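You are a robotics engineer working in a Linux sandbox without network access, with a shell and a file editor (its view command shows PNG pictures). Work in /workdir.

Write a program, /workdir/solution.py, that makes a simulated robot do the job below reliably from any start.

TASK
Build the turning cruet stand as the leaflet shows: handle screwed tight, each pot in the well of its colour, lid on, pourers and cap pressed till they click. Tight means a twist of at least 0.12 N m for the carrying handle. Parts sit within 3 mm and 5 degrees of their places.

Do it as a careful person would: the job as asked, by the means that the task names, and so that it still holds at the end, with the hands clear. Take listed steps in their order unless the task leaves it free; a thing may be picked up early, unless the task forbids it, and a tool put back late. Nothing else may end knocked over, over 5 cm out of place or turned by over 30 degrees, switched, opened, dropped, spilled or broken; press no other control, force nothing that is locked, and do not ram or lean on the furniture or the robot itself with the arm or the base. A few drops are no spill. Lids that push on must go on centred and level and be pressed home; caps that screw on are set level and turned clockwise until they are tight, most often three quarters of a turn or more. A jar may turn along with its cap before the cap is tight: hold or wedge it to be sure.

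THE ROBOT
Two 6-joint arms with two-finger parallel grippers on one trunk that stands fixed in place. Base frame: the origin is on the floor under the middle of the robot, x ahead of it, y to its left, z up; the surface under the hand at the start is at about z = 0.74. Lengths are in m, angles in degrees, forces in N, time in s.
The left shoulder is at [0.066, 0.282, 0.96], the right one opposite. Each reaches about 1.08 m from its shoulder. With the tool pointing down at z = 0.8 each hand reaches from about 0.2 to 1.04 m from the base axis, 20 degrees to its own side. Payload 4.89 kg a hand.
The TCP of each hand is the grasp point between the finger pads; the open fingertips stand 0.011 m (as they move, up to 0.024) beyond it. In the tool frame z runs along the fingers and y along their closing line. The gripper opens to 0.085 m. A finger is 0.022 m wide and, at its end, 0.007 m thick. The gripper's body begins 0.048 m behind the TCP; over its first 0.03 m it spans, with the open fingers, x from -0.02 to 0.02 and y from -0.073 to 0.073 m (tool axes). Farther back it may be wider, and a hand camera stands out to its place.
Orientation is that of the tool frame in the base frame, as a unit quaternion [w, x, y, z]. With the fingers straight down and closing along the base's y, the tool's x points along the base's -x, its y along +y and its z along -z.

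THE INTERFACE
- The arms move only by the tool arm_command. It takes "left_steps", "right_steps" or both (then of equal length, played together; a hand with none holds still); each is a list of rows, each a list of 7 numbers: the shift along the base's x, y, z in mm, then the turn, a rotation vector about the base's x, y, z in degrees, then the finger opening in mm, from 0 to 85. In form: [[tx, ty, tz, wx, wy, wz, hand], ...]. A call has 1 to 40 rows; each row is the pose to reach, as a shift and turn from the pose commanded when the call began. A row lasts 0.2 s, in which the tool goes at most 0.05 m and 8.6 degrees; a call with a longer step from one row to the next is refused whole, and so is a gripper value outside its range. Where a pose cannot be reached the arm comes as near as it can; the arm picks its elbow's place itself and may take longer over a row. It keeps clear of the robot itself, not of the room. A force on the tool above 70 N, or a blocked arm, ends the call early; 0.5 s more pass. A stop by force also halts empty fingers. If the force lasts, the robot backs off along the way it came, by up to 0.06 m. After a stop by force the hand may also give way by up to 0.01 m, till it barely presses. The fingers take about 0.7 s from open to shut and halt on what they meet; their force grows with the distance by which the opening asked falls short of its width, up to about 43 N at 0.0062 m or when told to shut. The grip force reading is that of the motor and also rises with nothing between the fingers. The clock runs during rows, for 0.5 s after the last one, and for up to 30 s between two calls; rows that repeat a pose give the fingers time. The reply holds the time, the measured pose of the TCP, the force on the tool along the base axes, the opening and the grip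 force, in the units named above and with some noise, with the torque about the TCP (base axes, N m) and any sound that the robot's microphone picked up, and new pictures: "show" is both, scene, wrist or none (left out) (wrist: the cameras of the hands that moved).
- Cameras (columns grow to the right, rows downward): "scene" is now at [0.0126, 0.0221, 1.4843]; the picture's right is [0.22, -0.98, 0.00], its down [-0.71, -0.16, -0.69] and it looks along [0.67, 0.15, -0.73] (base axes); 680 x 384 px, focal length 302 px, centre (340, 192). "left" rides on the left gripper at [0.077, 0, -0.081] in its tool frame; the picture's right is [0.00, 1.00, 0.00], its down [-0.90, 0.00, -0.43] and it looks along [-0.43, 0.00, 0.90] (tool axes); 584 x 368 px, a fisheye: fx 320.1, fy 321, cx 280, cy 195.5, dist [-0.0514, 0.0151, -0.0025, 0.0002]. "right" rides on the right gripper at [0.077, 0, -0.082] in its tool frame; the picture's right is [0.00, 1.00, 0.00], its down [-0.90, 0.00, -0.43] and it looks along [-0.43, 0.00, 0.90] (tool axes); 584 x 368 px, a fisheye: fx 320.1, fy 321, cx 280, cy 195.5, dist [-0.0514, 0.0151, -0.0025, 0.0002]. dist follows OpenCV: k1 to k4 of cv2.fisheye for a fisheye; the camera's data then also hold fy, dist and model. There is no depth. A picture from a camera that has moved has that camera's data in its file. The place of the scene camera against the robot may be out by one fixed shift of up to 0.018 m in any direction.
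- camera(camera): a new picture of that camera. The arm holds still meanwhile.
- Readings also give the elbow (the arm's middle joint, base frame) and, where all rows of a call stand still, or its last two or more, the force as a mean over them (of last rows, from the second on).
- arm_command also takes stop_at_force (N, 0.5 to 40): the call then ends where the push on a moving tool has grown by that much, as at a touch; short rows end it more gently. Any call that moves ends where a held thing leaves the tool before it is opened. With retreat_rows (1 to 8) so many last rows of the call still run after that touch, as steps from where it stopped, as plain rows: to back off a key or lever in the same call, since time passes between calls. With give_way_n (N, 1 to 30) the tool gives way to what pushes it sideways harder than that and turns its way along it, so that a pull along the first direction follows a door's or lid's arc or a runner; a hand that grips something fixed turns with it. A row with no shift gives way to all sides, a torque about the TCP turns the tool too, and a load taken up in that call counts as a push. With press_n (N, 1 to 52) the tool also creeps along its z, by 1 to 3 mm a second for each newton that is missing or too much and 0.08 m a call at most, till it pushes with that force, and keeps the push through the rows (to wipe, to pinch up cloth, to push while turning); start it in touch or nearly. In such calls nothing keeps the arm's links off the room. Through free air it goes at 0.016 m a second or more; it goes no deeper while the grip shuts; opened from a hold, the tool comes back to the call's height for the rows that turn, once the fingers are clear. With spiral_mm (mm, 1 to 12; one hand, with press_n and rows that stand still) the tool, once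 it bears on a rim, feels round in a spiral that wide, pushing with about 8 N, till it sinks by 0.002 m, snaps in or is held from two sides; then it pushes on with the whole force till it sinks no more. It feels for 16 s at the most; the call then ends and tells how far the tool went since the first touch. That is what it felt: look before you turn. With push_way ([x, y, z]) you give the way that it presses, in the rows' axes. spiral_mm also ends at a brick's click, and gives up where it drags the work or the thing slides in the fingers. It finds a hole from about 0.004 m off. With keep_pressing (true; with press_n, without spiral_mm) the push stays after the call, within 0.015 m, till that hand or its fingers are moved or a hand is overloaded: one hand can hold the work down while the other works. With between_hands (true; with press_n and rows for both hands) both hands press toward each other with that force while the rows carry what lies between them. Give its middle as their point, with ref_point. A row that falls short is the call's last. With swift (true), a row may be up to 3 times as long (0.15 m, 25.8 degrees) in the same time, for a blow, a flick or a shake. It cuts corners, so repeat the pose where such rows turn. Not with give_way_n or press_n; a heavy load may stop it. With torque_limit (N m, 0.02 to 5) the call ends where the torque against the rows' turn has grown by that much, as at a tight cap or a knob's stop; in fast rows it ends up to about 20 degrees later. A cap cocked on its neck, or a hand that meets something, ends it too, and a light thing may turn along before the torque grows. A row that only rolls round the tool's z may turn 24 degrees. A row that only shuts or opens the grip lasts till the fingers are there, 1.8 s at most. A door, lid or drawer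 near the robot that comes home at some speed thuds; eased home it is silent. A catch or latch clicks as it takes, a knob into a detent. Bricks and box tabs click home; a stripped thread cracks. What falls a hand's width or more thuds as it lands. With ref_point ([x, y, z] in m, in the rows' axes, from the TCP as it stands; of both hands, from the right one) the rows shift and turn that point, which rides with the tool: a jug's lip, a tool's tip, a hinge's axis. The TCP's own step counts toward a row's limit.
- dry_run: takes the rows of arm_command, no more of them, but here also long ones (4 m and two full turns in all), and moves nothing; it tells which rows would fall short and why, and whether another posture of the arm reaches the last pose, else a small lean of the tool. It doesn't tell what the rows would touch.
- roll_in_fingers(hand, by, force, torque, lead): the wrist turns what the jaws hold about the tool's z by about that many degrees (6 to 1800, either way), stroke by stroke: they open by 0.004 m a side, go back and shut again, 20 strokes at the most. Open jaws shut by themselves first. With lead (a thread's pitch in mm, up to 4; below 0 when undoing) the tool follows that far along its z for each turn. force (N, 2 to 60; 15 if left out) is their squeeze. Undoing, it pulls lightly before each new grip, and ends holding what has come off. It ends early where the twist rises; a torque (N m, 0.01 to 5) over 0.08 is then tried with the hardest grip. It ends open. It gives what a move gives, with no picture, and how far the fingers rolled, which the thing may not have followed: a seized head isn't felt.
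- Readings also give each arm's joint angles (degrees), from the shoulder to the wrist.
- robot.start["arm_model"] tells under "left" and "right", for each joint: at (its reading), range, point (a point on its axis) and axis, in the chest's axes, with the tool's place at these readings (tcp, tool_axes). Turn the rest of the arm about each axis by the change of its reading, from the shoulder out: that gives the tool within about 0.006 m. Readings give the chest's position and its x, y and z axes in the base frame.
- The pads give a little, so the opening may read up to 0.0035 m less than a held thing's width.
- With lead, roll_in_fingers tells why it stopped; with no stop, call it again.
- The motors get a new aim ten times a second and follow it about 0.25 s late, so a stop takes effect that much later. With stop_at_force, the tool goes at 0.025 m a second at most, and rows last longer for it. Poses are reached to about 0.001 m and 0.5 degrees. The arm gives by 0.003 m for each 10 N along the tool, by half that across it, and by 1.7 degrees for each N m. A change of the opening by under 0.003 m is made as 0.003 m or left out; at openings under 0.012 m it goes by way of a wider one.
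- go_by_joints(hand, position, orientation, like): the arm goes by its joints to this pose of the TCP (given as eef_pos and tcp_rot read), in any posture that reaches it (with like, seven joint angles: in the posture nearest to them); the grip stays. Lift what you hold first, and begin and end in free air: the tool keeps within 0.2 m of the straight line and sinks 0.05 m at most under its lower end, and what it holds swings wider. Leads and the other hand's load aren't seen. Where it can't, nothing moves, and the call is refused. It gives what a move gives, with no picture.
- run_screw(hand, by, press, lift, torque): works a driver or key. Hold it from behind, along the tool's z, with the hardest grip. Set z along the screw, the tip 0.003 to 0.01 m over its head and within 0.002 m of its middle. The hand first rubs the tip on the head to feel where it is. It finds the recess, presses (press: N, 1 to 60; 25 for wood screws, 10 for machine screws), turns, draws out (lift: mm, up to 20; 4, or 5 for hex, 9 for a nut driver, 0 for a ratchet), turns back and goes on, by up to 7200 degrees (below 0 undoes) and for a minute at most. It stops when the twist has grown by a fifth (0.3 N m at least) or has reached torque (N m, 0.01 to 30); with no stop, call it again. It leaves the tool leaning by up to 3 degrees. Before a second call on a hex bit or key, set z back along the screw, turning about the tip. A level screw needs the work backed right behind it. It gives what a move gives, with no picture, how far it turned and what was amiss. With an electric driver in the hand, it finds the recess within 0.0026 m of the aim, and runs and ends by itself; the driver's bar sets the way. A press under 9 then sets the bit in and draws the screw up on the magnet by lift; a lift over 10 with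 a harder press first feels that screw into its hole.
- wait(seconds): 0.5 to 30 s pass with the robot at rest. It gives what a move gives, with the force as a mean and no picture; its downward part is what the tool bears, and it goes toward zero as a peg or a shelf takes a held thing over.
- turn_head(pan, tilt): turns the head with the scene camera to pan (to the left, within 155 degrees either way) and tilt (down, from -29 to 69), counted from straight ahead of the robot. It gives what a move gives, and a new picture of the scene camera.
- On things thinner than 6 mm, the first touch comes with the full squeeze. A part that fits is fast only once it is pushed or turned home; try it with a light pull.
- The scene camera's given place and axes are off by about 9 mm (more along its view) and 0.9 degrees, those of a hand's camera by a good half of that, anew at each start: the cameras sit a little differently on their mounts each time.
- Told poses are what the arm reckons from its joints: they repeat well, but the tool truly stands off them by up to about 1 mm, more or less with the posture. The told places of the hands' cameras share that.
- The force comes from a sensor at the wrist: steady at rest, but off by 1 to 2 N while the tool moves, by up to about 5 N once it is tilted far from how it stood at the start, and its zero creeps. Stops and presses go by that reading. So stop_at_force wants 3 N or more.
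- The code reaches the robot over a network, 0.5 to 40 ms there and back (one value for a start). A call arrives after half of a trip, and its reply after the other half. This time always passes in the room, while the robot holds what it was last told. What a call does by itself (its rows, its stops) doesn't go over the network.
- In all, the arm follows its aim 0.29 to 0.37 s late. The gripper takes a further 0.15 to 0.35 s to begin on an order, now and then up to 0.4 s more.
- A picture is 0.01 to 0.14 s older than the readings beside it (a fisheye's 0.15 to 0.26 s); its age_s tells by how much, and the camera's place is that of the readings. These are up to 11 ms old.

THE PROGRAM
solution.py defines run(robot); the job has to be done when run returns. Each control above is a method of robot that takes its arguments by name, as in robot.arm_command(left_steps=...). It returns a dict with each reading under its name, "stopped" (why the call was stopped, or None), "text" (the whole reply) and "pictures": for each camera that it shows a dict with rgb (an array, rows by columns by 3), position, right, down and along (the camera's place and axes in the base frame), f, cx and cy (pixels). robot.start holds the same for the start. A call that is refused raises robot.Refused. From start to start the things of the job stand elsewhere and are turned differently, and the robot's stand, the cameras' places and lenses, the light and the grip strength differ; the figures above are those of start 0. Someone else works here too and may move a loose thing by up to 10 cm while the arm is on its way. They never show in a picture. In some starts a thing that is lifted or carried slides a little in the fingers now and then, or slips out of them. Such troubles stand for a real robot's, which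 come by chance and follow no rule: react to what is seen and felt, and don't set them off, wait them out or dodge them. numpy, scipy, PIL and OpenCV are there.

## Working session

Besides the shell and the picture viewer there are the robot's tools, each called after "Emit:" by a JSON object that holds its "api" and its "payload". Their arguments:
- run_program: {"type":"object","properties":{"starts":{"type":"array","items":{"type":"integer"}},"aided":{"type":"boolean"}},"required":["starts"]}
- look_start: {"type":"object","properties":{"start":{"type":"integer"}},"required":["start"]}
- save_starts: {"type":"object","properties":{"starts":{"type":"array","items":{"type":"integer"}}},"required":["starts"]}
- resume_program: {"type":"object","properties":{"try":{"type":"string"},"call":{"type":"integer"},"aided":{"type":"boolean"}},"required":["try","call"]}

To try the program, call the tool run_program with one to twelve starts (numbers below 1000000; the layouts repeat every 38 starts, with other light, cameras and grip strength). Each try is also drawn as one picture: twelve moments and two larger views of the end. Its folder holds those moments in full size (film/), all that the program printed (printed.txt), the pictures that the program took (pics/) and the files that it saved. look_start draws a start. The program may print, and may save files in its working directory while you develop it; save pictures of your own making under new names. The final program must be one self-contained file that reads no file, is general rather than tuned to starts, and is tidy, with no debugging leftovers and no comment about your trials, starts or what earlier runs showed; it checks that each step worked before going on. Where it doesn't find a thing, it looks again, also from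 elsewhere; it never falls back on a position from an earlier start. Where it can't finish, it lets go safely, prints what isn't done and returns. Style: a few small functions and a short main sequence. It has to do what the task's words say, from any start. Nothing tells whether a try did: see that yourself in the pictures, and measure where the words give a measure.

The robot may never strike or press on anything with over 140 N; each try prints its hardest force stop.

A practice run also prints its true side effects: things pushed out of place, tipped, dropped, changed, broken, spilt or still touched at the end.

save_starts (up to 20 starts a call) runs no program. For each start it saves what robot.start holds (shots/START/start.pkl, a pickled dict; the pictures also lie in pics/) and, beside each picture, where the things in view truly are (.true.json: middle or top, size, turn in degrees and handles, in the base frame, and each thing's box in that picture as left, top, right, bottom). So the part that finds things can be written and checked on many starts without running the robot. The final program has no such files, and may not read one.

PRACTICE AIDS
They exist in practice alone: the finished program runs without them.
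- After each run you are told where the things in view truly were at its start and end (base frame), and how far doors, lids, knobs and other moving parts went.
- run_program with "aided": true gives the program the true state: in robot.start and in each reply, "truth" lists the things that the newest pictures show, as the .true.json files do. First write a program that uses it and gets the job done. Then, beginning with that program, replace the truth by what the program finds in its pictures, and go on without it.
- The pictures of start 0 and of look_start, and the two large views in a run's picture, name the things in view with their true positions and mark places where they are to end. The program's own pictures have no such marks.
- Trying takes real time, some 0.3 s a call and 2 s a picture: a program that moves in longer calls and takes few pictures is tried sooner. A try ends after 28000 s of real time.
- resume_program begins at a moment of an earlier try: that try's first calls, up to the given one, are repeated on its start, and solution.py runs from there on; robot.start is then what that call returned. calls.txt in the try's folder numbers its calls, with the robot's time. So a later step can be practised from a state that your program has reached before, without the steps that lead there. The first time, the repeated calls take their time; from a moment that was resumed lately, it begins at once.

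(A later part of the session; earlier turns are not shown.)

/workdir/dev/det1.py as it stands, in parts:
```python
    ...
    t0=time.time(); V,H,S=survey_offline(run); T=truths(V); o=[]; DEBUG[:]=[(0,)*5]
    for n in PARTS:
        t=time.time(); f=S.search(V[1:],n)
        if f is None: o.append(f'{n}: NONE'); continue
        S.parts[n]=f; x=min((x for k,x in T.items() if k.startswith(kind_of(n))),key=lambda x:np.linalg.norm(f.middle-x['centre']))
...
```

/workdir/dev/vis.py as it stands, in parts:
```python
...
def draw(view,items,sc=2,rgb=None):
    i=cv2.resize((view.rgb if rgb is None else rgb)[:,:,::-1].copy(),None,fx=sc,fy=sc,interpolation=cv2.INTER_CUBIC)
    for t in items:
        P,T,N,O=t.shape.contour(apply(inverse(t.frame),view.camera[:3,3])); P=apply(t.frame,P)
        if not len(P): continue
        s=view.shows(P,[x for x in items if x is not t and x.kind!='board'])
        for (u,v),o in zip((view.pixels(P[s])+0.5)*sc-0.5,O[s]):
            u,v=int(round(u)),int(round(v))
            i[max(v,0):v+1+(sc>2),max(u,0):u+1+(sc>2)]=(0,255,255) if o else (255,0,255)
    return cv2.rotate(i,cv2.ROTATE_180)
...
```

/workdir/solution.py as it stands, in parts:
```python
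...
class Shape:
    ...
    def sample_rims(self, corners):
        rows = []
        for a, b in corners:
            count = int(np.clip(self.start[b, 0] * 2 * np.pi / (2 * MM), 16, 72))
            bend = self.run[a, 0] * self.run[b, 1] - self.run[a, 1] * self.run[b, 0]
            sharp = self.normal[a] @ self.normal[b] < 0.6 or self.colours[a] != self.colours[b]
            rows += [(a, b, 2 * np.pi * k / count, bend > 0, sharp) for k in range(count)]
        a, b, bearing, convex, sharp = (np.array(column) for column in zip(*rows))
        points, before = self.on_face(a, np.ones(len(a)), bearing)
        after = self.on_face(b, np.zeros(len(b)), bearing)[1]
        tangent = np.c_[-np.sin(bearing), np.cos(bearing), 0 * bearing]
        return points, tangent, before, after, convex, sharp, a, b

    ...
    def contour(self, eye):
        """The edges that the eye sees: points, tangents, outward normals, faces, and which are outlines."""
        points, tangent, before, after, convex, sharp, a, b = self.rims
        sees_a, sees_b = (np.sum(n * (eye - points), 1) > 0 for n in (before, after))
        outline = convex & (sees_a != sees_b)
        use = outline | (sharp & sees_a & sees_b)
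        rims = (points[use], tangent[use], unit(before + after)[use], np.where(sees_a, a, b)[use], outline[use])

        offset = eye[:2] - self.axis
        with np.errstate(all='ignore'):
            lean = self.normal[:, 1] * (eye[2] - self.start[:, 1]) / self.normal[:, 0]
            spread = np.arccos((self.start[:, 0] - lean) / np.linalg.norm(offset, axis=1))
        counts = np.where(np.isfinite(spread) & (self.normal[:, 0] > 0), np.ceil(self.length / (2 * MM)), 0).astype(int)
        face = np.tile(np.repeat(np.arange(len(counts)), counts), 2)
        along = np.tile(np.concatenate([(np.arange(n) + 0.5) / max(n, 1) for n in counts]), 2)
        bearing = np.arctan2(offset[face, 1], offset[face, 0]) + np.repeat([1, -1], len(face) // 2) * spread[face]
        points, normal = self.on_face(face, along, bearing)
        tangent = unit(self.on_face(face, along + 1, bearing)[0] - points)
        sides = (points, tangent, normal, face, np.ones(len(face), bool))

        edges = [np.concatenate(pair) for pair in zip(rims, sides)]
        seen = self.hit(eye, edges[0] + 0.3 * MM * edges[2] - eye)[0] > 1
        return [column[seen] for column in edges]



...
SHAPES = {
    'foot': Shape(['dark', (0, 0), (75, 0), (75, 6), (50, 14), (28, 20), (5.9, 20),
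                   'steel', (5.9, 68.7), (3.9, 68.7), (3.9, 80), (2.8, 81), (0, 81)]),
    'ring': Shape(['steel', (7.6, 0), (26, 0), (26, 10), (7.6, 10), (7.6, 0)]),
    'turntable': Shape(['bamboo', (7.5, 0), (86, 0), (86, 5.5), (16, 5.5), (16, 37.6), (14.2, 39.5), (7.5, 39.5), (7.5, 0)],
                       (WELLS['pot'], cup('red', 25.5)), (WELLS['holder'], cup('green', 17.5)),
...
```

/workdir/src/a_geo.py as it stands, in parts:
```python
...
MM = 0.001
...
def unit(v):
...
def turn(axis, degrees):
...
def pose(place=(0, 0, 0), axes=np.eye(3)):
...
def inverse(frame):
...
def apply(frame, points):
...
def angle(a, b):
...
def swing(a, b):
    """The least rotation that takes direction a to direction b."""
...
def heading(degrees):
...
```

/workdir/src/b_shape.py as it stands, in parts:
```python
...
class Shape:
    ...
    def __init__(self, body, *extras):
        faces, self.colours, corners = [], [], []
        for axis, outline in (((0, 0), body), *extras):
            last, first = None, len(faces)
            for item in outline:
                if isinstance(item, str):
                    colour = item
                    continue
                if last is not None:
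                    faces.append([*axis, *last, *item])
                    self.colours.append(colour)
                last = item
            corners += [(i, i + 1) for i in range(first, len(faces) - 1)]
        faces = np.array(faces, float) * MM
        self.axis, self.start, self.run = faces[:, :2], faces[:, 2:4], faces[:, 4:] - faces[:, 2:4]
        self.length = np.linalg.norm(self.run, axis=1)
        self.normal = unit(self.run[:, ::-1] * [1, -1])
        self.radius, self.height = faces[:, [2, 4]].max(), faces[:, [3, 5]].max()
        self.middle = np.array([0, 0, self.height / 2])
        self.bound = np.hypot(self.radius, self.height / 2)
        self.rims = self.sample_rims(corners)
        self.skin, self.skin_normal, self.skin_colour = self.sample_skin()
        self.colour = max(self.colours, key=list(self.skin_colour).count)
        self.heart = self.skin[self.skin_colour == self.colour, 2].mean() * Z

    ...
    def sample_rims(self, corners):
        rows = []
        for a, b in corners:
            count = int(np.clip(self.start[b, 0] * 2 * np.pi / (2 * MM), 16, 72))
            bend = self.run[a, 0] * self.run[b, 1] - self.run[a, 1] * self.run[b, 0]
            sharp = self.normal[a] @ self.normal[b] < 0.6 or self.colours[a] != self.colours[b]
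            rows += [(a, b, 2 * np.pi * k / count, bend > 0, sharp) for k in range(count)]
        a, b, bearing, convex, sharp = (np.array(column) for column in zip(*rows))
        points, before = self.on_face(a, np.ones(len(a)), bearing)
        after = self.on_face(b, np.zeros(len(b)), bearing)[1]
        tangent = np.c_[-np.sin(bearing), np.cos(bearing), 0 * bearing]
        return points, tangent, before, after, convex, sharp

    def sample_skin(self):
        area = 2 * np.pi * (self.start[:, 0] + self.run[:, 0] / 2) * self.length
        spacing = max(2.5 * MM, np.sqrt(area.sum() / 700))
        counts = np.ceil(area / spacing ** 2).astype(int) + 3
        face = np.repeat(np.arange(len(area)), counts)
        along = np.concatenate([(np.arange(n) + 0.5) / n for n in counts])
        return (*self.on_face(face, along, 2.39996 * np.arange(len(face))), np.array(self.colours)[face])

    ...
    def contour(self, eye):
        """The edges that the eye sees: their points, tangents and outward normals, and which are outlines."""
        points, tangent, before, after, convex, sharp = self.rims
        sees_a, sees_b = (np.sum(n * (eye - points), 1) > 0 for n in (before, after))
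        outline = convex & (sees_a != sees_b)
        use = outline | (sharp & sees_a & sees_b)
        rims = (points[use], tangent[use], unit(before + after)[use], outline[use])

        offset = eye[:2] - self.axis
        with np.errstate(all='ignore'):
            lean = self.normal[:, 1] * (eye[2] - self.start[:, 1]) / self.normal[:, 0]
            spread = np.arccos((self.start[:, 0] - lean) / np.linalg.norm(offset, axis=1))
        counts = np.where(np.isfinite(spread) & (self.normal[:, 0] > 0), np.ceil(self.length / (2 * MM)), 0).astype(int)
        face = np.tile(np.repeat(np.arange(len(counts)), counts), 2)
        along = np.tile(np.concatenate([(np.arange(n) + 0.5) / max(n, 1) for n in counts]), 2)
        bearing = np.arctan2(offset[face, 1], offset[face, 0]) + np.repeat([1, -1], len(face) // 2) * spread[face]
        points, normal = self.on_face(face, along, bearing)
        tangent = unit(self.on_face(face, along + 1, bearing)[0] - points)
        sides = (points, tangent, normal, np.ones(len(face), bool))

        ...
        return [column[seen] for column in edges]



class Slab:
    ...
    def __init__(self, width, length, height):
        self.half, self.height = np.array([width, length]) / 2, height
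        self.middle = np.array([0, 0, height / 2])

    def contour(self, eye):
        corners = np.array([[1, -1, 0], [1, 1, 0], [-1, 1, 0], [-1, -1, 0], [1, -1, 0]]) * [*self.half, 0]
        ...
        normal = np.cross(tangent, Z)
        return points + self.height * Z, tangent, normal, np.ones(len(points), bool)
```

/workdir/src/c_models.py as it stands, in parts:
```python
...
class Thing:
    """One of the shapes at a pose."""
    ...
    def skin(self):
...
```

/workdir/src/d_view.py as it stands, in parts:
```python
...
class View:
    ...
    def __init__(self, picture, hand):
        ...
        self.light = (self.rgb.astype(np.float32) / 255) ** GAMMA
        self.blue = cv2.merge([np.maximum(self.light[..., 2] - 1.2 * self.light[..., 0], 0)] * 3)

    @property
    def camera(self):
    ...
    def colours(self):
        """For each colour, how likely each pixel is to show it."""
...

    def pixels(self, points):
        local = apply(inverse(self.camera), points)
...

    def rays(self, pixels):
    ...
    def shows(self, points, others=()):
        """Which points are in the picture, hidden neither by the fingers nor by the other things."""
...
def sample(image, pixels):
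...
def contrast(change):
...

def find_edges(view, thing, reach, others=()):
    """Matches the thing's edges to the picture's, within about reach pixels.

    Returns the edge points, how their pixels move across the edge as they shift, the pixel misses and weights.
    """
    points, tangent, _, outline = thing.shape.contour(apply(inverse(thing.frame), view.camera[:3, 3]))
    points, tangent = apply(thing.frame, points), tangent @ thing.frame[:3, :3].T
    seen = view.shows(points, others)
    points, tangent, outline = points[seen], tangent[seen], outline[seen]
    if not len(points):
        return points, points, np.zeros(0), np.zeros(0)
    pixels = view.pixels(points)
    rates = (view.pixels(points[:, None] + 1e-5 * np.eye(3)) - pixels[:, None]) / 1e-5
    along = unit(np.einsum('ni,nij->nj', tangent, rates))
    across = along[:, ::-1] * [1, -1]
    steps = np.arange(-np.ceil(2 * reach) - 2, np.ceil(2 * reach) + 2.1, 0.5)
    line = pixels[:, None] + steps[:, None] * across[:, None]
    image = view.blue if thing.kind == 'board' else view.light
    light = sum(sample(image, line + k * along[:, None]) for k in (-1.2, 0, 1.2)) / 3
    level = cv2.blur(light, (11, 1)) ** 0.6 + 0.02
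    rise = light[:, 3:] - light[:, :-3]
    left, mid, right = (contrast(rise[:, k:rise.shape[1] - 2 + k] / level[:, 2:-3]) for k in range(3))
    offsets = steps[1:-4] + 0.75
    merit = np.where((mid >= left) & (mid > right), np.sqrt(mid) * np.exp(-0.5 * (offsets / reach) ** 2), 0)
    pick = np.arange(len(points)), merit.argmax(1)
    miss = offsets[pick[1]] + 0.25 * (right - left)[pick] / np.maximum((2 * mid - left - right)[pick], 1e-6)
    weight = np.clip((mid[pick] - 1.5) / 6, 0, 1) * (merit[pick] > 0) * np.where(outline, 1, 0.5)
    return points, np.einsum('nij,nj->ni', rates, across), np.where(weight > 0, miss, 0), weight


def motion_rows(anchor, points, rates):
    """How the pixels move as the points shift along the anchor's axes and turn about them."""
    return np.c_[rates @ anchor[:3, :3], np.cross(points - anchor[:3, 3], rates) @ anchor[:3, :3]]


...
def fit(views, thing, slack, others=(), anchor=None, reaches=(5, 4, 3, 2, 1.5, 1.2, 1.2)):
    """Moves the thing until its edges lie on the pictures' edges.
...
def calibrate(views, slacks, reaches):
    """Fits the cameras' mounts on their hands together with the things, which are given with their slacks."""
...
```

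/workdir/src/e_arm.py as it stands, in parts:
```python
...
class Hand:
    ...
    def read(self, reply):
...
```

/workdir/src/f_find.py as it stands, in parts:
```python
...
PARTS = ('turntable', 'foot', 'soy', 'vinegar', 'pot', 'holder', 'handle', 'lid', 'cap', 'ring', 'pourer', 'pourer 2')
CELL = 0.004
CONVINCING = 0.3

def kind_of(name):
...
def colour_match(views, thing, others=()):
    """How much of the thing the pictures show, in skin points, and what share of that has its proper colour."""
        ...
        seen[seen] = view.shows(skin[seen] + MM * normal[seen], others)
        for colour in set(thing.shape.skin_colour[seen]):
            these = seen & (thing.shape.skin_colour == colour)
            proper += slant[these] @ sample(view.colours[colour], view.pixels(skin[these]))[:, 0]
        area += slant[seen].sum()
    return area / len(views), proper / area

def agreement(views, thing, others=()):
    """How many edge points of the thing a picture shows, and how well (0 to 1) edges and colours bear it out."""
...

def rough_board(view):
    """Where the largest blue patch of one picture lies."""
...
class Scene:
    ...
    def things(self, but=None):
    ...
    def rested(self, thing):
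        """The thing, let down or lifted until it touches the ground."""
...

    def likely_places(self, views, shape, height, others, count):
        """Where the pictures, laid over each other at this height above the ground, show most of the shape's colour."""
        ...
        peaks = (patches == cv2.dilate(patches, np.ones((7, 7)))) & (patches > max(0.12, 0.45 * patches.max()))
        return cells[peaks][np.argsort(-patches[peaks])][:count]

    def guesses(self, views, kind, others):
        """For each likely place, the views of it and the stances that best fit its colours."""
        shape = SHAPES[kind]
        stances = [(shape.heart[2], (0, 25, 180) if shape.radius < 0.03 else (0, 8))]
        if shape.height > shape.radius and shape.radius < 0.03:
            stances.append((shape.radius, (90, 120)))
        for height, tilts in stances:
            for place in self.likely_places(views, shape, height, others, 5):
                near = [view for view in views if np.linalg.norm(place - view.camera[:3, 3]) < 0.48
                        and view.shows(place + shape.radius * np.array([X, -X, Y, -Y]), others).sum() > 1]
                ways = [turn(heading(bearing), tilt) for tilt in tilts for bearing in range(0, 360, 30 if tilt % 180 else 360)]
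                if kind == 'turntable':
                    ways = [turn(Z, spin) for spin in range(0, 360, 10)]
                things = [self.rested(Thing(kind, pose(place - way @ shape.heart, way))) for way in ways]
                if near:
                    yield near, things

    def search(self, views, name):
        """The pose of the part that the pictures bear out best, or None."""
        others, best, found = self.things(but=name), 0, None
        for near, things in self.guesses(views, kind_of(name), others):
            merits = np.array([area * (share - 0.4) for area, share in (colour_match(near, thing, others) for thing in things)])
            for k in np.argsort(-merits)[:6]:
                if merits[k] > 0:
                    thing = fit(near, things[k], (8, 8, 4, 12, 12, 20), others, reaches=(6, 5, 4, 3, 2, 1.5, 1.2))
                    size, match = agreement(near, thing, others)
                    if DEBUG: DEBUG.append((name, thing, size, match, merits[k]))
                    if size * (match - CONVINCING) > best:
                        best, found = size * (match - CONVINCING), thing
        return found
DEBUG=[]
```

View /tmp/a.png

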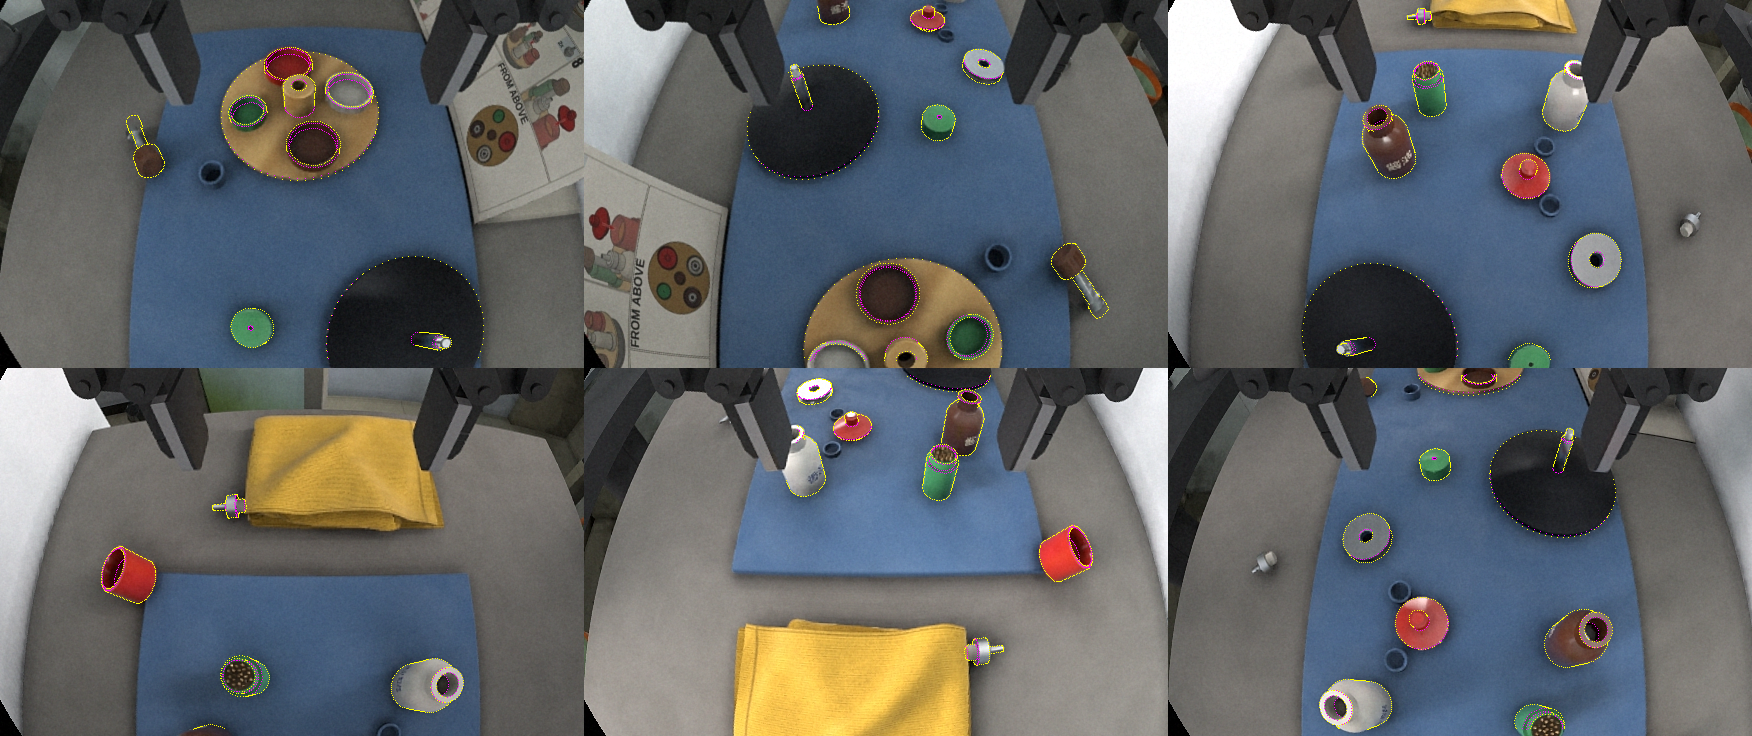

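```bash
cd /workdir && python - <<'EOF'
s=open('src/d_view.py').read()
s=s.replace('''        self.blue = cv2.merge([np.maximum(self.light[..., 2] - 1.2 * self.light[..., 0], 0)] * 3)
''','')
a=s.index('def find_edges'); b=s.index('def motion_rows')
s=s[:a]+'''def find_edges(view, thing, reach, others=()):
    """Matches the thing's edges to the picture's, within about reach pixels; from afar, to where its colours end.

    Returns the edge points, how their pixels move across the edge as they shift, the pixel misses and weights.
    """
    points, tangent, normal, outline = thing.shape.contour(apply(inverse(thing.frame), view.camera[:3, 3]))
    points, by_colour = apply(thing.frame, points), reach > 3 or thing.kind == 'board'
    seen = view.shows(points, others) & (outline | (not by_colour))
    points, tangent, normal = points[seen], tangent[seen] @ thing.frame[:3, :3].T, normal[seen] @ thing.frame[:3, :3].T
    if not len(points):
        return points, points, np.zeros(0), np.zeros(0)
    pixels = view.pixels(points)
    rates = (view.pixels(points[:, None] + 1e-5 * np.eye(3)) - pixels[:, None]) / 1e-5
    along = unit(np.einsum('ni,nij->nj', tangent, rates))
    across = along[:, ::-1] * [1, -1]
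    across[np.einsum('ni,nij,nj->n', normal, rates, across) < 0] *= -1
    steps = np.arange(-np.ceil(2 * reach) - 2, np.ceil(2 * reach) + 2.1, 0.5)
    line = pixels[:, None] + steps[:, None] * across[:, None]
    if by_colour:
        share = sum(sample(view.colours[colour], line)[..., 0] for colour in set(thing.shape.colours))
        strength = np.maximum(15 * (share[:, :-3] - share[:, 3:]), 0)
    else:
        light = sum(sample(view.light, line + k * along[:, None]) for k in (-1.2, 0, 1.2)) / 3
        level = cv2.blur(light, (11, 1)) ** 0.6 + 0.02
        strength = contrast((light[:, 3:] - light[:, :-3]) / level[:, 1:-2])
    left, mid, right, offsets = strength[:, :-2], strength[:, 1:-1], strength[:, 2:], steps[1:-4] + 0.75
    merit = np.where((mid >= left) & (mid > right), np.sqrt(mid) * np.exp(-0.5 * (offsets / reach) ** 2), 0)
    pick = np.arange(len(points)), merit.argmax(1)
    miss = offsets[pick[1]] + 0.25 * (right - left)[pick] / np.maximum((2 * mid - left - right)[pick], 1e-6)
    weight = np.clip((mid[pick] - 1.5) / 6, 0, 1) * (merit[pick] > 0) * np.where(outline[seen], 1, 0.5)
    return points, np.einsum('nij,nj->ni', rates, across), np.where(weight > 0, miss, 0), weight


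'''+s[b:]
open('src/d_view.py','w').write(s)
s=open('src/b_shape.py').read()
s=s.replace("        self.middle = np.array([0, 0, height / 2])\n\n    def contour","        self.middle, self.colours = np.array([0, 0, height / 2]), ['board']\n\n    def contour")
open('src/b_shape.py','w').write(s)
EOF
cd dev; python cal2.py | cut -c1-200
```

```text
013_start39 board [ 0.1 -0.5] L [-4.7   3.95  7.3  -0.24 -0.08 -0.06] [-2.1   0.54  0.13  0.1   0.    0.04] R [-0.36  1.28  0.19  0.22 -0.23 -0.08] err [-0.2 -0.1] [0.3 0.3] 1.9
013_start40 board [-0.7 -0.1] L [ 4.29 -3.25 -3.33 -0.17 -0.31 -0.1 ] [-0.88  1.38  0.09  0.23 -0.18  0.02] R [-0.2  -0.66 -0.18 -0.07 -0.18 -0.01] err [-0.5  0. ] [0.3 0.3] 1.7
013_start41 board [0.2 0. ] L [-0.34  5.29 -0.51 -0.13 -0.26 -0.18] [-3.6   1.21  0.09  0.21  0.13  0.06] R [-0.47 -0.05  0.21  0.01 -0.21 -0.03] err [-0.1 -0.1] [0.2 0.3] 1.4
013_start44 board [0.4 0.5] L [-5.29  0.57  6.81  0.48 -0.39 -0.11] [-1.55  2.46  0.5   0.35 -0.17  0.11] R [-1.27  0.04  0.08  0.01 -0.16 -0.02] err [ 0.6 -0.2] [0.3 0.2] 1.6
013_start46 board [0.3 0.1] L [-3.02 -6.49  3.14 -0.12 -0.19 -0.24] [-1.63  1.43 -0.29  0.19  0.    0.1 ] R [ 0.01 -0.21  0.11 -0.04 -0.29  0.15] err [0.2 0.1] [0.5 0.3] 1.4
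013_start47 board [0.  0.4] L [ 2.25  1.09 -9.11  0.39 -0.29 -0.43] [-2.59  1.39  0.04  0.19 -0.02  0.11] R [-0.17 -0.06  0.47  0.   -0.26 -0.06] err [ 0.  -0.2] [0.3 0.4] 1.4
013_start48 board [-0.2  0. ] L [ 4.64  3.73 -0.08 -0.23  0.12  0.12] [-0.18  0.24  0.16  0.05 -0.23  0.  ] R [-1.08 -0.71  0.23 -0.1  -0.16  0.03] err [-0.3 -0.1] [0.2 0.2] 1.4
013_start50 board [0.2 0.3] L [-6.29 -1.16 -1.06 -0.04 -0.    0.27] [-0.91  0.04  0.34  0.01 -0.15  0.04] R [-2.49  2.63 -0.08  0.4   0.08 -0.09] err [0.3 0.3] [0.3 0.2] 1.4
013_start51 board [-0.1  0.1] L [ 3.59 -2.44 -3.95  0.06 -0.26  0.16] [-1.15  0.98  0.    0.15 -0.09  0.  ] R [-1.88 -1.6   0.75 -0.21 -0.12 -0.01] err [0.1 0. ] [0.1 0.3] 1.5
013_start53 board [ 0.1 -0.3] L [-0.87  2.64  7.04 -0.46  0.14 -0.11] [-1.34  2.3   0.31  0.33 -0.11 -0.04] R [-2.34  2.21  0.18  0.31 -0.04  0.04] err [0.3 0. ] [0.3 0.2] 1.5
013_start54 board [0.  0.4] L [-6.74  4.46  7.21  0.15  0.13  0.29] [-1.36  1.89  0.38  0.29 -0.11 -0.02] R [-0.33  0.41  0.55  0.05 -0.25 -0.03] err [0.2 0.4] [0.2 0.1] 1.6
013_start55 board [-0.1  0.2] L [ 0.66  3.34  5.54  0.22  0.09 -0.07] [-0.37  0.18  0.22  0.02 -0.2   0.01] R [-0.8   0.55  0.55  0.05 -0.21  0.17] err [-0.2  0.5] [0.1 0.2] 1.5
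```

```bash
cd /workdir && python - <<'EOF'
s=open('src/d_view.py').read()
s=s.replace("reach > 3 or thing.kind == 'board'","reach > 3")
s=s.replace('''        level = cv2.blur(light''','''        if thing.kind == 'board':
            light = np.maximum(light[..., [2, 2, 2]] - 1.2 * light[..., :1], 0)
        level = cv2.blur(light''')
open('src/d_view.py','w').write(s)
s=open('src/f_find.py').read()
a=s.index('    def guesses'); b=s.index('DEBUG=[]')
s=s[:a]+'''    def guesses(self, views, kind, others):
        """Each likely place in each stance, with how well it fits the colours and the views that show it."""
        shape, small = SHAPES[kind], SHAPES[kind].radius < 0.03
        stances = [(shape.heart[2], (0, 25, 180) if small else (0,))]
        if small and shape.height > shape.radius:
            stances.append((shape.radius, (90,)))
        for height, tilts in stances:
            ways = [turn(heading(bearing), tilt) for tilt in tilts for bearing in range(0, 360, {25: 90, 90: 30}.get(tilt, 360))]
            if kind == 'turntable':
                ways = [turn(Z, spin) for spin in range(0, 360, 15)]
            for place in self.likely_places(views, shape, height, others):
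                near = [view for view in views if np.linalg.norm(place - view.camera[:3, 3]) < SIGHT
                        and view.shows(place + shape.radius * np.array([X, -X, Y, -Y]), others).sum() > 1]
                for way in ways if near else ():
                    thing = self.rested(Thing(kind, pose(place - way @ shape.heart, way)))
                    area, share = colour_match(near, thing, others)
                    yield area * (share - 0.3), near, thing

    def search(self, views, name):
        """The pose of the part that the pictures bear out best, or None."""
        others, best, found = self.things(but=name), 0, None
        guesses = sorted(self.guesses(views, kind_of(name), others), key=lambda guess: -guess[0])
        for merit, near, thing in guesses[:{'steel': 24, 'bamboo': 4}.get(SHAPES[kind_of(name)].colour, 10)]:
            if merit > 0.5 * guesses[0][0]:
                fit(near, thing, (12, 12, 4, 15, 15, 25), others, reaches=(9, 6, 4, 4, 3, 2, 1.5, 1.2))
                size, match = agreement(near, thing, others)
                if DEBUG: DEBUG.append((name, thing, size, match, merit))
                if size * (match - CONVINCING) > best:
                    best, found = size * (match - CONVINCING), thing
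        return found

    def take_stock(self, views):
        """Finds the parts, easy ones first, and lets those that stand upright sharpen the cameras' calibration."""
        for name in PARTS:
            part = self.search(views, name)
            if part:
                self.parts[name] = part
            if name in ('soy', 'holder', 'ring'):
                standing = [Thing(part.kind, pose(part.frame[:3, 3], swing(part.axis, Z) @ part.frame[:3, :3]))
                            for part in self.parts.values() if angle(part.axis, Z) < 5]
                slacks = {self.rested(part): (3, 3, 0.05, 0.1, 0.1, 5) for part in standing}
                calibrate(views, {self.board: (3, 3, 0.01, 0.01, 0.01, 1), **slacks}, (3, 2, 1.5, 1.2))
'''+s[b:]
s=s.replace("def likely_places(self, views, shape, height, others, count):","def likely_places(self, views, shape, height, others):").replace("[:count]","[:5]").replace("< 0.48)","< SIGHT)").replace("CELL = 0.004","CELL, SIGHT = 0.004, 0.48").replace("CONVINCING = 0.3","CONVINCING = 0.25")
open('src/f_find.py','w').write(s)
s=open('dev/det1.py').read()
s=s.replace("    for n in PARTS:\n        t=time.time(); f=S.search(V[1:],n)\n","    S.take_stock(V[1:])\n    for n in PARTS:\n        f=S.parts.get(n)\n")
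open('dev/det1.py','w').write(s)
EOF
cd dev; export OMP_NUM_THREADS=1; (python det1.py 013_start{39,40,41,44,46,47} > /tmp/o1 &  python det1.py 013_start{48,50,51,53,54,55} > /tmp/o2; wait); cat /tmp/o1 /tmp/o2
```

```text
start39 14s 130 turn 4.0/2 0.25(0.22)!!! | foot 2.1/0 0.56(0.00) | soy 0.9/1 0.44(0.22) | vine 356.5/19 0.34(0.28)!!! | pot 633.7/153 0.47(0.30)!!! | hold 0.9/3 0.75(0.38) | hand 0.7/1 0.54(0.23) | lid 0.8/0 0.65(0.40) | cap 0.8/1 0.74(0.49) | ring 0.6/1 0.71(0.71) | pourer: NONE | pourer 2: NONE
start40 13s 135 turn 2.5/1 0.37(0.00) | foot 3.0/0 0.54(0.00)!!! | soy 0.8/1 0.44(0.28) | vine 0.8/0 0.69(0.09) | pot 595.9/108 0.37(0.33)!!! | hold 0.4/0 0.54(0.53) | hand 1.5/0 0.50(0.12) | lid 0.6/-3 0.52(0.34) | cap 1.7/2 0.66(0.45) | ring: NONE | pour 5.8/-6 0.27(0.26)!!! | pour 7.6/-2 0.26(0.21)!!!
start41 14s 136 turntable: NONE | foot 1.4/0 0.48(0.00) | soy 1.6/1 0.44(0.26) | vine 0.9/-0 0.79(0.29) | pot 410.6/94 0.31(0.30)!!! | hold 0.5/0 0.55(0.55) | hand 0.5/2 0.54(0.11) | lid 0.6/1 0.67(0.41) | cap 0.8/-1 0.62(0.55) | ring 0.3/0 0.75(0.75) | pour 1.1/-2 0.35(0.35) | pour 10.2/-82 0.39(0.36)!!!
start44 12s 145 turntable: NONE | foot 2.8/0 0.48(0.00) | soy 2.8/1 0.37(0.24) | vine 207.3/103 0.29(0.26)!!! | pot 1.6/0 0.45(0.60) | hold 2.3/1 0.42(0.15) | hand 0.8/1 0.42(0.10) | lid 1.8/0 0.62(0.29) | cap 1.4/2 0.70(0.40) | ring 3.7/10 0.48(0.46)!!! | pour 1.9/-1 0.60(0.40) | pour 144.8/-58 0.35(0.26)!!!
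start46 14s 134 turn 3.5/3 0.30(0.10)!!! | foot 1.9/1 0.63(0.00) | soy 0.5/0 0.54(0.26) | vine 1.9/5 0.46(0.29) | pot 1.2/1 0.53(0.43) | hold 1.2/3 0.67(0.35) | hand 0.9/1 0.63(0.24) | lid 1.0/1 0.68(0.35) | cap 294.4/30 0.56(0.53)!!! | ring 1.4/2 0.73(0.66) | pour 0.8/0 0.55(0.54) | pour 0.2/0 0.54(0.35)
start47 15s 144 turn 4.8/3 0.27(0.00)!!! | foot 2.8/0 0.49(0.00) | soy 2.2/1 0.42(0.23) | vinegar: NONE | pot 511.4/141 0.42(0.30)!!! | hold 2.4/3 0.67(0.55) | hand 1.1/0 0.52(0.18) | lid 1.0/1 0.66(0.38) | cap 0.6/1 0.76(0.55) | ring 0.4/1 0.76(0.75) | pourer: NONE | pourer 2: NONE
start48 16s 142 turn 1.9/1 0.42(0.00) | foot 1.7/0 0.65(0.00) | soy 5.2/17 0.33(0.25)!!! | vine 0.8/0 0.68(0.26) | pot 0.8/0 0.45(0.55) | hold 0.9/1 0.47(0.51) | hand 1.4/1 0.54(0.18) | lid 0.7/0 0.69(0.33) | cap 1.2/-2 0.62(0.63) | ring 0.9/1 0.48(0.30) | pour 1.0/-0 0.51(0.31) | pour 8.2/-82 0.31(0.28)!!!
start50 14s 135 turn 1.4/1 0.43(0.00) | foot 1.7/0 0.58(0.00) | soy 26.0/-6 0.32(0.32)!!! | vine 4.7/-4 0.48(0.34)!!! | pot 2.6/85 0.33(0.30)!!! | hold 1.0/0 0.45(0.51) | hand 1.2/-0 0.55(0.24) | lid 1.4/0 0.54(0.34) | cap 0.6/4 0.68(0.49) | ring 1.0/1 0.75(0.55) | pour 292.6/11 0.30(0.27)!!! | pour 365.7/-31 0.27(0.26)!!!
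start51 14s 132 turn 1.3/1 0.43(0.07) | foot 0.9/0 0.59(0.00) | soy 0.8/1 0.38(0.26) | vine 0.2/0 0.67(0.27) | pot 456.4/34 0.35(0.42)!!! | hold 0.7/0 0.48(0.18) | hand 1.2/-0 0.56(0.16) | lid 1.0/-2 0.66(0.32) | cap 0.3/2 0.78(0.50) | ring 0.4/0 0.75(0.73) | pourer: NONE | pourer 2: NONE
start53 13s 137 turn 2.8/2 0.33(0.12) | foot 3.5/0 0.43(0.00)!!! | soy 2.6/2 0.43(0.27) | vinegar: NONE | pot 2.8/2 0.48(0.55) | holder: NONE | hand 1.2/4 0.51(0.27) | lid 0.9/1 0.65(0.34) | cap 0.3/1 0.71(0.47) | ring 0.6/0 0.72(0.67) | pour 2.6/-8 0.42(0.39)!!! | pour 3.5/14 0.39(0.38)!!!
start54 14s 133 turn 3.9/3 0.30(0.00)!!! | foot 1.6/-0 0.45(0.00) | soy 0.7/1 0.47(0.24) | vine 433.9/33 0.25(0.23)!!! | pot 3.7/88 0.30(0.28)!!! | hold 1.0/0 0.44(0.47) | hand 1.3/1 0.43(0.14) | lid 0.8/1 0.65(0.42) | cap 0.8/2 0.62(0.43) | ring 0.7/1 0.70(0.71) | pourer: NONE | pourer 2: NONE
start55 15s 131 turn 2.8/2 0.31(0.14) | foot 1.7/1 0.56(0.00) | soy 2.0/1 0.36(0.29) | vine 1.0/0 0.63(0.23) | pot 1.0/1 0.48(0.61) | hold 0.9/0 0.42(0.44) | hand 0.4/3 0.51(0.31) | lid 1.0/1 0.71(0.32) | cap 506.4/-155 0.53(0.51)!!! | ring 0.7/3 0.62(0.41) | pour 7.2/-61 0.31(0.27)!!! | pour 46.2/-54 0.27(0.23)!!!
```

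```bash
cd /workdir && python - <<'EOF'
s=open('src/b_shape.py').read()
s=s.replace("their points, tangents and outward normals, and which are outlines.","their points, tangents, outward normals and colours, and which are outlines.")
s=s.replace("points, tangent, before, after, convex, sharp = self.rims","points, tangent, before, after, convex, sharp, a, b = self.rims")
s=s.replace("return points, tangent, before, after, convex, sharp","return points, tangent, before, after, convex, sharp, a, b")
s=s.replace("unit(before + after)[use], outline[use])","unit(before + after)[use], self.colours[np.where(sees_a, a, b)[use]], outline[use])")
s=s.replace("sides = (points, tangent, normal, np.ones(len(face), bool))","sides = (points, tangent, normal, self.colours[face], np.ones(len(face), bool))")
s=s.replace("faces, self.colours, corners = [], [], []","faces, colours, corners = [], [], []").replace("self.colours.append(colour)","colours.append(colour)")
s=s.replace("faces = np.array(faces, float) * MM","faces, self.colours = np.array(faces, float) * MM, np.array(colours)").replace("np.array(self.colours)[face]","self.colours[face]").replace("max(self.colours, key","max(colours, key")
s=s.replace("self.middle, self.colours = np.array([0, 0, height / 2]), ['board']","self.middle = np.array([0, 0, height / 2])")
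s=s.replace("tangent, normal, np.ones(len(points), bool)","tangent, normal, np.full(len(points), 'board'), np.ones(len(points), bool)")
open('src/b_shape.py','w').write(s)
s=open('src/d_view.py').read()
s=s.replace("points, tangent, normal, outline = thing","points, tangent, normal, colours, outline = thing")
s=s.replace("share = sum(sample(view.colours[colour], line)[..., 0] for colour in set(thing.shape.colours))","share = view.shares(colours[seen], line)")
s=s.replace('''    def pixels(self, points):''','''    def shares(self, colours, pixels):
        """How likely the pixels are to show the colours, which are given one for each row."""
        shares = np.zeros(pixels.shape[:-1])
        for colour in set(colours):
            shares[colours == colour] = sample(self.colours[colour], pixels[colours == colour])[..., 0]
        return shares

    def pixels(self, points):''')
open('src/d_view.py','w').write(s)
s=open('src/f_find.py').read()
s=s.replace('''        for colour in set(thing.shape.skin_colour[seen]):
            these = seen & (thing.shape.skin_colour == colour)
            proper += slant[these] @ sample(view.colours[colour], view.pixels(skin[these]))[:, 0]
''','''        proper += slant[seen] @ view.shares(thing.shape.skin_colour[seen], view.pixels(skin[seen]))
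''')
open('src/f_find.py','w').write(s)
s=open('dev/vis.py').read()
s=s.replace("P,T,N,O=t.shape","P,T,N,C_,O=t.shape")
open('dev/vis.py','w').write(s)
EOF
cd dev; cat > det.sh <<'EOF'
export OMP_NUM_THREADS=1; (python det1.py 013_start{39,40,41,44,46,47} > /tmp/o1 &  python det1.py 013_start{48,50,51,53,54,55} > /tmp/o2; wait); cat /tmp/o1 /tmp/o2
EOF
bash det.sh
```

```text
start39 13s 135 turn 0.7/0 0.42(0.10) | foot 2.1/1 0.56(0.00) | soy 0.9/1 0.44(0.23) | vine 356.6/19 0.34(0.31)!!! | pot 632.4/26 0.31(0.42)!!! | hold 0.9/3 0.75(0.38) | hand 1.3/1 0.54(0.20) | lid 0.8/0 0.65(0.39) | cap 0.9/1 0.74(0.49) | ring 0.3/1 0.71(0.66) | pour 611.9/-10 0.28(0.28)!!! | pour 595.1/-72 0.27(0.24)!!!
start40 13s 135 turn 2.2/1 0.40(0.00) | foot 2.8/0 0.55(0.00) | soy 0.8/1 0.44(0.28) | vine 0.8/0 0.69(0.09) | pot 595.8/109 0.38(0.34)!!! | hold 0.3/0 0.54(0.53) | hand 1.5/0 0.50(0.11) | lid 0.6/-3 0.52(0.34) | cap 1.7/2 0.66(0.45) | ring: NONE | pour 5.8/-6 0.27(0.26)!!! | pour 7.6/-2 0.26(0.20)!!!
start41 14s 130 turn 2.0/1 0.39(0.09) | foot 1.6/0 0.49(0.00) | soy 1.6/1 0.44(0.26) | vine 0.9/-0 0.79(0.33) | pot 0.6/0 0.45(0.46) | hold 0.7/0 0.55(0.55) | hand 0.4/3 0.53(0.28) | lid 0.6/1 0.66(0.35) | cap 0.5/-1 0.62(0.61) | ring 0.5/0 0.74(0.73) | pour 1.1/-2 0.35(0.34) | pour 10.1/-82 0.39(0.36)!!!
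start44 14s 144 turn 1.7/0 0.33(0.10) | foot 2.8/0 0.48(0.00) | soy 2.8/1 0.37(0.24) | vine 207.5/104 0.29(0.26)!!! | pot 1.5/0 0.46(0.60) | hold 2.9/1 0.43(0.23) | hand 0.9/1 0.42(0.11) | lid 1.8/0 0.62(0.32) | cap 1.4/2 0.70(0.47) | ring 3.8/11 0.47(0.46)!!! | pour 1.9/-1 0.60(0.40) | pour 144.8/-58 0.35(0.26)!!!
start46 16s 134 turn 1.2/0 0.46(0.09) | foot 1.9/1 0.63(0.00) | soy 0.5/0 0.54(0.26) | vine 1.9/5 0.46(0.29) | pot 1.2/1 0.52(0.43) | hold 1.6/3 0.67(0.35) | hand 1.3/1 0.64(0.23) | lid 1.0/1 0.68(0.36) | cap 294.3/31 0.55(0.48)!!! | ring 1.3/2 0.73(0.63) | pour 0.8/0 0.55(0.54) | pour 0.2/0 0.54(0.35)
start47 18s 144 turn 2.2/1 0.33(0.06) | foot 2.6/0 0.48(0.00) | soy 2.2/1 0.42(0.23) | vinegar: NONE | pot 512.1/148 0.48(0.32)!!! | hold 1.8/3 0.72(0.47) | hand 1.4/1 0.52(0.18) | lid 1.0/1 0.66(0.38) | cap 0.6/1 0.76(0.39) | ring 0.3/1 0.74(0.73) | pour 0.2/1 0.54(0.22) | pourer 2: NONE
start48 14s 142 turn 1.7/0 0.44(0.00) | foot 1.6/1 0.65(0.00) | soy 5.2/17 0.33(0.25)!!! | vine 0.8/0 0.68(0.26) | pot 0.8/0 0.45(0.55) | hold 0.9/1 0.47(0.51) | hand 1.4/1 0.54(0.19) | lid 0.7/0 0.69(0.33) | cap 1.2/-2 0.62(0.63) | ring 0.9/1 0.47(0.30) | pour 8.2/-82 0.31(0.29)!!! | pour 6.4/-68 0.27(0.26)!!!
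start50 14s 135 turn 1.3/0 0.45(0.00) | foot 1.6/0 0.59(0.00) | soy 26.0/-6 0.32(0.32)!!! | vine 4.7/-4 0.48(0.34)!!! | pot 658.5/68 0.34(0.31)!!! | hold 1.0/0 0.45(0.51) | hand 1.3/1 0.55(0.23) | lid 1.5/0 0.54(0.38) | cap 0.6/4 0.69(0.49) | ring 1.1/1 0.75(0.55) | pour 292.6/11 0.30(0.29)!!! | pour 362.0/-7 0.26(0.26)!!!
start51 14s 132 turn 1.2/1 0.45(0.00) | foot 0.8/0 0.59(0.00) | soy 0.8/1 0.38(0.26) | vine 0.2/0 0.67(0.27) | pot 456.3/34 0.35(0.43)!!! | hold 0.8/0 0.48(0.19) | hand 1.1/0 0.56(0.16) | lid 1.0/-2 0.66(0.38) | cap 0.3/2 0.78(0.50) | ring 0.4/0 0.75(0.74) | pourer: NONE | pourer 2: NONE
start53 14s 136 turn 1.3/1 0.37(0.08) | foot 2.3/0 0.44(0.00) | soy 2.6/2 0.43(0.27) | vinegar: NONE | pot 2.9/2 0.48(0.55) | hold 500.3/137 0.31(0.31)!!! | hand 1.0/4 0.52(0.27) | lid 0.9/1 0.65(0.35) | cap 0.3/1 0.72(0.47) | ring 0.6/0 0.72(0.68) | pour 2.7/-8 0.40(0.39)!!! | pour 3.5/14 0.39(0.38)!!!
start54 15s 131 turn 1.7/0 0.40(0.00) | foot 1.4/0 0.45(0.00) | soy 0.7/1 0.47(0.24) | vinegar: NONE | pot 677.5/31 0.31(0.35)!!! | hold 1.0/0 0.44(0.47) | hand 1.3/2 0.44(0.12) | lid 0.7/1 0.65(0.31) | cap 0.8/2 0.62(0.43) | ring 0.8/1 0.70(0.70) | pourer: NONE | pourer 2: NONE
start55 18s 131 turn 1.3/0 0.42(0.06) | foot 1.7/1 0.56(0.00) | soy 2.0/1 0.36(0.29) | vine 1.0/0 0.64(0.23) | pot 1.0/1 0.48(0.61) | hold 1.0/0 0.42(0.44) | hand 0.3/3 0.50(0.27) | lid 1.0/1 0.71(0.32) | cap 2.6/-102 0.56(0.57)!!! | ring 0.8/3 0.61(0.43) | pour 7.2/-61 0.31(0.27)!!! | pour 46.2/-54 0.27(0.23)!!!
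```

```bash
cd /workdir && python - <<'EOF'
s=open('src/f_find.py').read()
s=s.replace('''            seen = (np.linalg.norm(cells - view.camera[:3, 3], axis=-1) < SIGHT) & ((x < 0.175) | (y < 0.09))
            seen[seen] = view.shows(cells[seen], others)
''','''            rays = cells - view.camera[:3, 3]
            seen = (np.linalg.norm(rays, axis=-1) < SIGHT) & ((x < 0.175) | (y < 0.09))
            seen[seen] = view.shows((cells - rays * height / rays[..., 2:])[seen], others)
''')
s=s.replace('''(3, 2, 1.5, 1.2))
''','''(3, 2, 1.5, 1.2))
                for known, part in self.parts.items():
                    fit(views_of_place(views, part.middle), part, (3, 3, 3, 5, 5, 5), self.things(but=known), reaches=(3, 2, 1.5, 1.2))
''')
s=s.replace('''                near = [view for view in views if np.linalg.norm(place - view.camera[:3, 3]) < SIGHT
                        and view.shows(place + shape.radius * np.array([X, -X, Y, -Y]), others).sum() > 1]
''','''                near = views_of_place(views, place)
''')
s=s.replace('''def rough_board(''','''def views_of_place(views, place):
    around = place + 0.015 * np.array([X, -X, Y, -Y])
    return [view for view in views if np.linalg.norm(place - view.camera[:3, 3]) < SIGHT and view.shows(around).any()]


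def rough_board(''')
open('src/f_find.py','w').write(s)
EOF
cd dev; bash det.sh
```

```text
start39 15s 121 turn 0.7/0 0.42(0.10) | foot 1.0/0 0.56(0.00) | soy 0.6/0 0.44(0.22) | vine 0.9/0 0.71(0.27) | pot 0.8/0 0.41(0.24) | hold 0.9/3 0.75(0.38) | hand 1.5/1 0.54(0.00) | lid 0.7/0 0.66(0.40) | cap 0.6/1 0.75(0.49) | ring 0.2/1 0.72(0.67) | pour 0.4/1 0.52(0.47) | pour 0.8/0 0.47(0.30)
start40 15s 124 turn 0.8/0 0.40(0.00) | foot 1.7/1 0.55(0.00) | soy 0.6/0 0.44(0.28) | vine 0.4/0 0.69(0.09) | pot 0.9/0 0.37(0.25) | hold 0.3/0 0.54(0.49) | hand 1.1/2 0.43(0.00) | lid 0.5/-3 0.53(0.30) | cap 1.5/2 0.66(0.45) | ring: NONE | pour 5.8/-6 0.27(0.24)!!! | pourer 2: NONE
start41 16s 117 turn 0.8/0 0.39(0.09) | foot 0.5/0 0.49(0.00) | soy 1.2/1 0.44(0.26) | vine 0.7/0 0.79(0.33) | pot 0.4/0 0.46(0.56) | hold 0.5/0 0.55(0.55) | hand 0.9/2 0.53(0.00) | lid 0.5/1 0.66(0.41) | cap 0.5/-1 0.62(0.61) | ring 0.5/0 0.74(0.72) | pour 1.1/-2 0.35(0.34) | pour 0.6/0 0.52(0.34)
start44 18s 131 turn 0.1/0 0.33(0.10) | foot 0.9/1 0.48(0.00) | soy 0.4/0 0.37(0.24) | vine 207.7/103 0.29(0.26)!!! | pot 1.5/0 0.46(0.60) | hold 1.5/1 0.43(0.41) | hand 1.3/2 0.41(0.37) | lid 1.2/0 0.62(0.37) | cap 1.0/2 0.70(0.47) | ring 1.3/2 0.47(0.46) | pour 1.9/-1 0.60(0.50) | pour 1.1/0 0.50(0.29)
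start46 16s 128 turn 0.4/0 0.46(0.09) | foot 1.0/1 0.63(0.00) | soy 0.7/0 0.54(0.26) | vine 0.6/0 0.46(0.29) | pot 1.4/1 0.52(0.62) | hold 0.8/1 0.67(0.35) | hand 1.8/0 0.64(0.23) | lid 0.8/1 0.68(0.40) | cap 0.5/0 0.76(0.52) | ring 1.1/1 0.73(0.64) | pour 0.8/0 0.55(0.54) | pour 0.2/0 0.54(0.35)
start47 15s 139 turn 0.9/0 0.33(0.06) | foot 0.4/0 0.48(0.00) | soy 1.3/1 0.42(0.23) | vinegar: NONE | pot 0.4/1 0.40(0.49) | hold 0.7/3 0.72(0.47) | hand 1.5/0 0.52(0.18) | lid 0.5/0 0.67(0.39) | cap 1.5/0 0.77(0.55) | ring 0.4/1 0.74(0.73) | pour 0.4/1 0.54(0.51) | pour 0.9/-2 0.51(0.23)
start48 16s 133 turn 0.3/0 0.44(0.00) | foot 0.2/0 0.65(0.00) | soy 3.6/13 0.33(0.25)!!! | vine 386.5/19 0.26(0.25)!!! | pot 0.2/0 0.45(0.55) | hold 1.0/1 0.47(0.51) | hand 1.6/0 0.55(0.12) | lid 0.6/0 0.68(0.41) | cap 1.2/-2 0.62(0.62) | ring 1.0/1 0.44(0.28) | pour 74.5/-44 0.27(0.24)!!! | pour 7.8/-70 0.25(0.21)!!!
start50 16s 133 turn 0.7/0 0.44(0.00) | foot 0.6/0 0.59(0.00) | soy 25.0/-3 0.32(0.32)!!! | vine 1.3/1 0.48(0.34) | pot 1.0/-1 0.50(0.40) | hold 0.7/0 0.45(0.51) | hand 1.7/-0 0.55(0.23) | lid 1.0/1 0.54(0.34) | cap 0.5/2 0.72(0.49) | ring 1.0/1 0.75(0.55) | pour 1.4/1 0.50(0.48) | pour 0.3/0 0.48(0.27)
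start51 17s 128 turn 0.2/0 0.45(0.00) | foot 0.2/0 0.59(0.00) | soy 0.3/0 0.38(0.26) | vine 0.7/0 0.67(0.36) | pot 0.7/0 0.49(0.59) | hold 0.7/0 0.48(0.50) | hand 1.2/-1 0.56(0.21) | lid 1.0/-1 0.66(0.33) | cap 0.3/2 0.78(0.50) | ring 0.3/0 0.75(0.73) | pour 0.9/0 0.51(0.33) | pourer 2: NONE
start53 19s 127 turn 0.6/0 0.37(0.08) | foot 0.5/0 0.44(0.00) | soy 1.1/0 0.43(0.27) | vinegar: NONE | pot 1.1/0 0.48(0.55) | hold 0.9/0 0.45(0.43) | hand 1.9/2 0.52(0.46) | lid 0.5/1 0.66(0.41) | cap 0.2/1 0.71(0.46) | ring 0.8/0 0.72(0.67) | pour 3.5/14 0.40(0.37)!!! | pour 2.6/-8 0.42(0.30)!!!
start54 15s 128 turn 0.3/0 0.40(0.00) | foot 0.6/-0 0.45(0.00) | soy 0.8/0 0.47(0.24) | vinegar: NONE | pot 3.7/88 0.30(0.28)!!! | hold 0.6/0 0.44(0.47) | hand 1.6/0 0.44(0.00) | lid 0.5/1 0.64(0.41) | cap 0.9/1 0.62(0.43) | ring 0.8/1 0.70(0.70) | pourer: NONE | pourer 2: NONE
start55 14s 118 turn 0.3/0 0.42(0.06) | foot 1.0/0 0.56(0.00) | soy 1.2/0 0.36(0.29) | vine 0.9/0 0.64(0.23) | pot 1.0/1 0.48(0.61) | hold 0.8/0 0.42(0.44) | hand 0.7/2 0.50(0.14) | lid 0.9/1 0.71(0.43) | cap 0.7/-2 0.60(0.56) | ring 0.5/1 0.61(0.43) | pour 0.8/0 0.49(0.47) | pour 1.0/-1 0.47(0.27)
```

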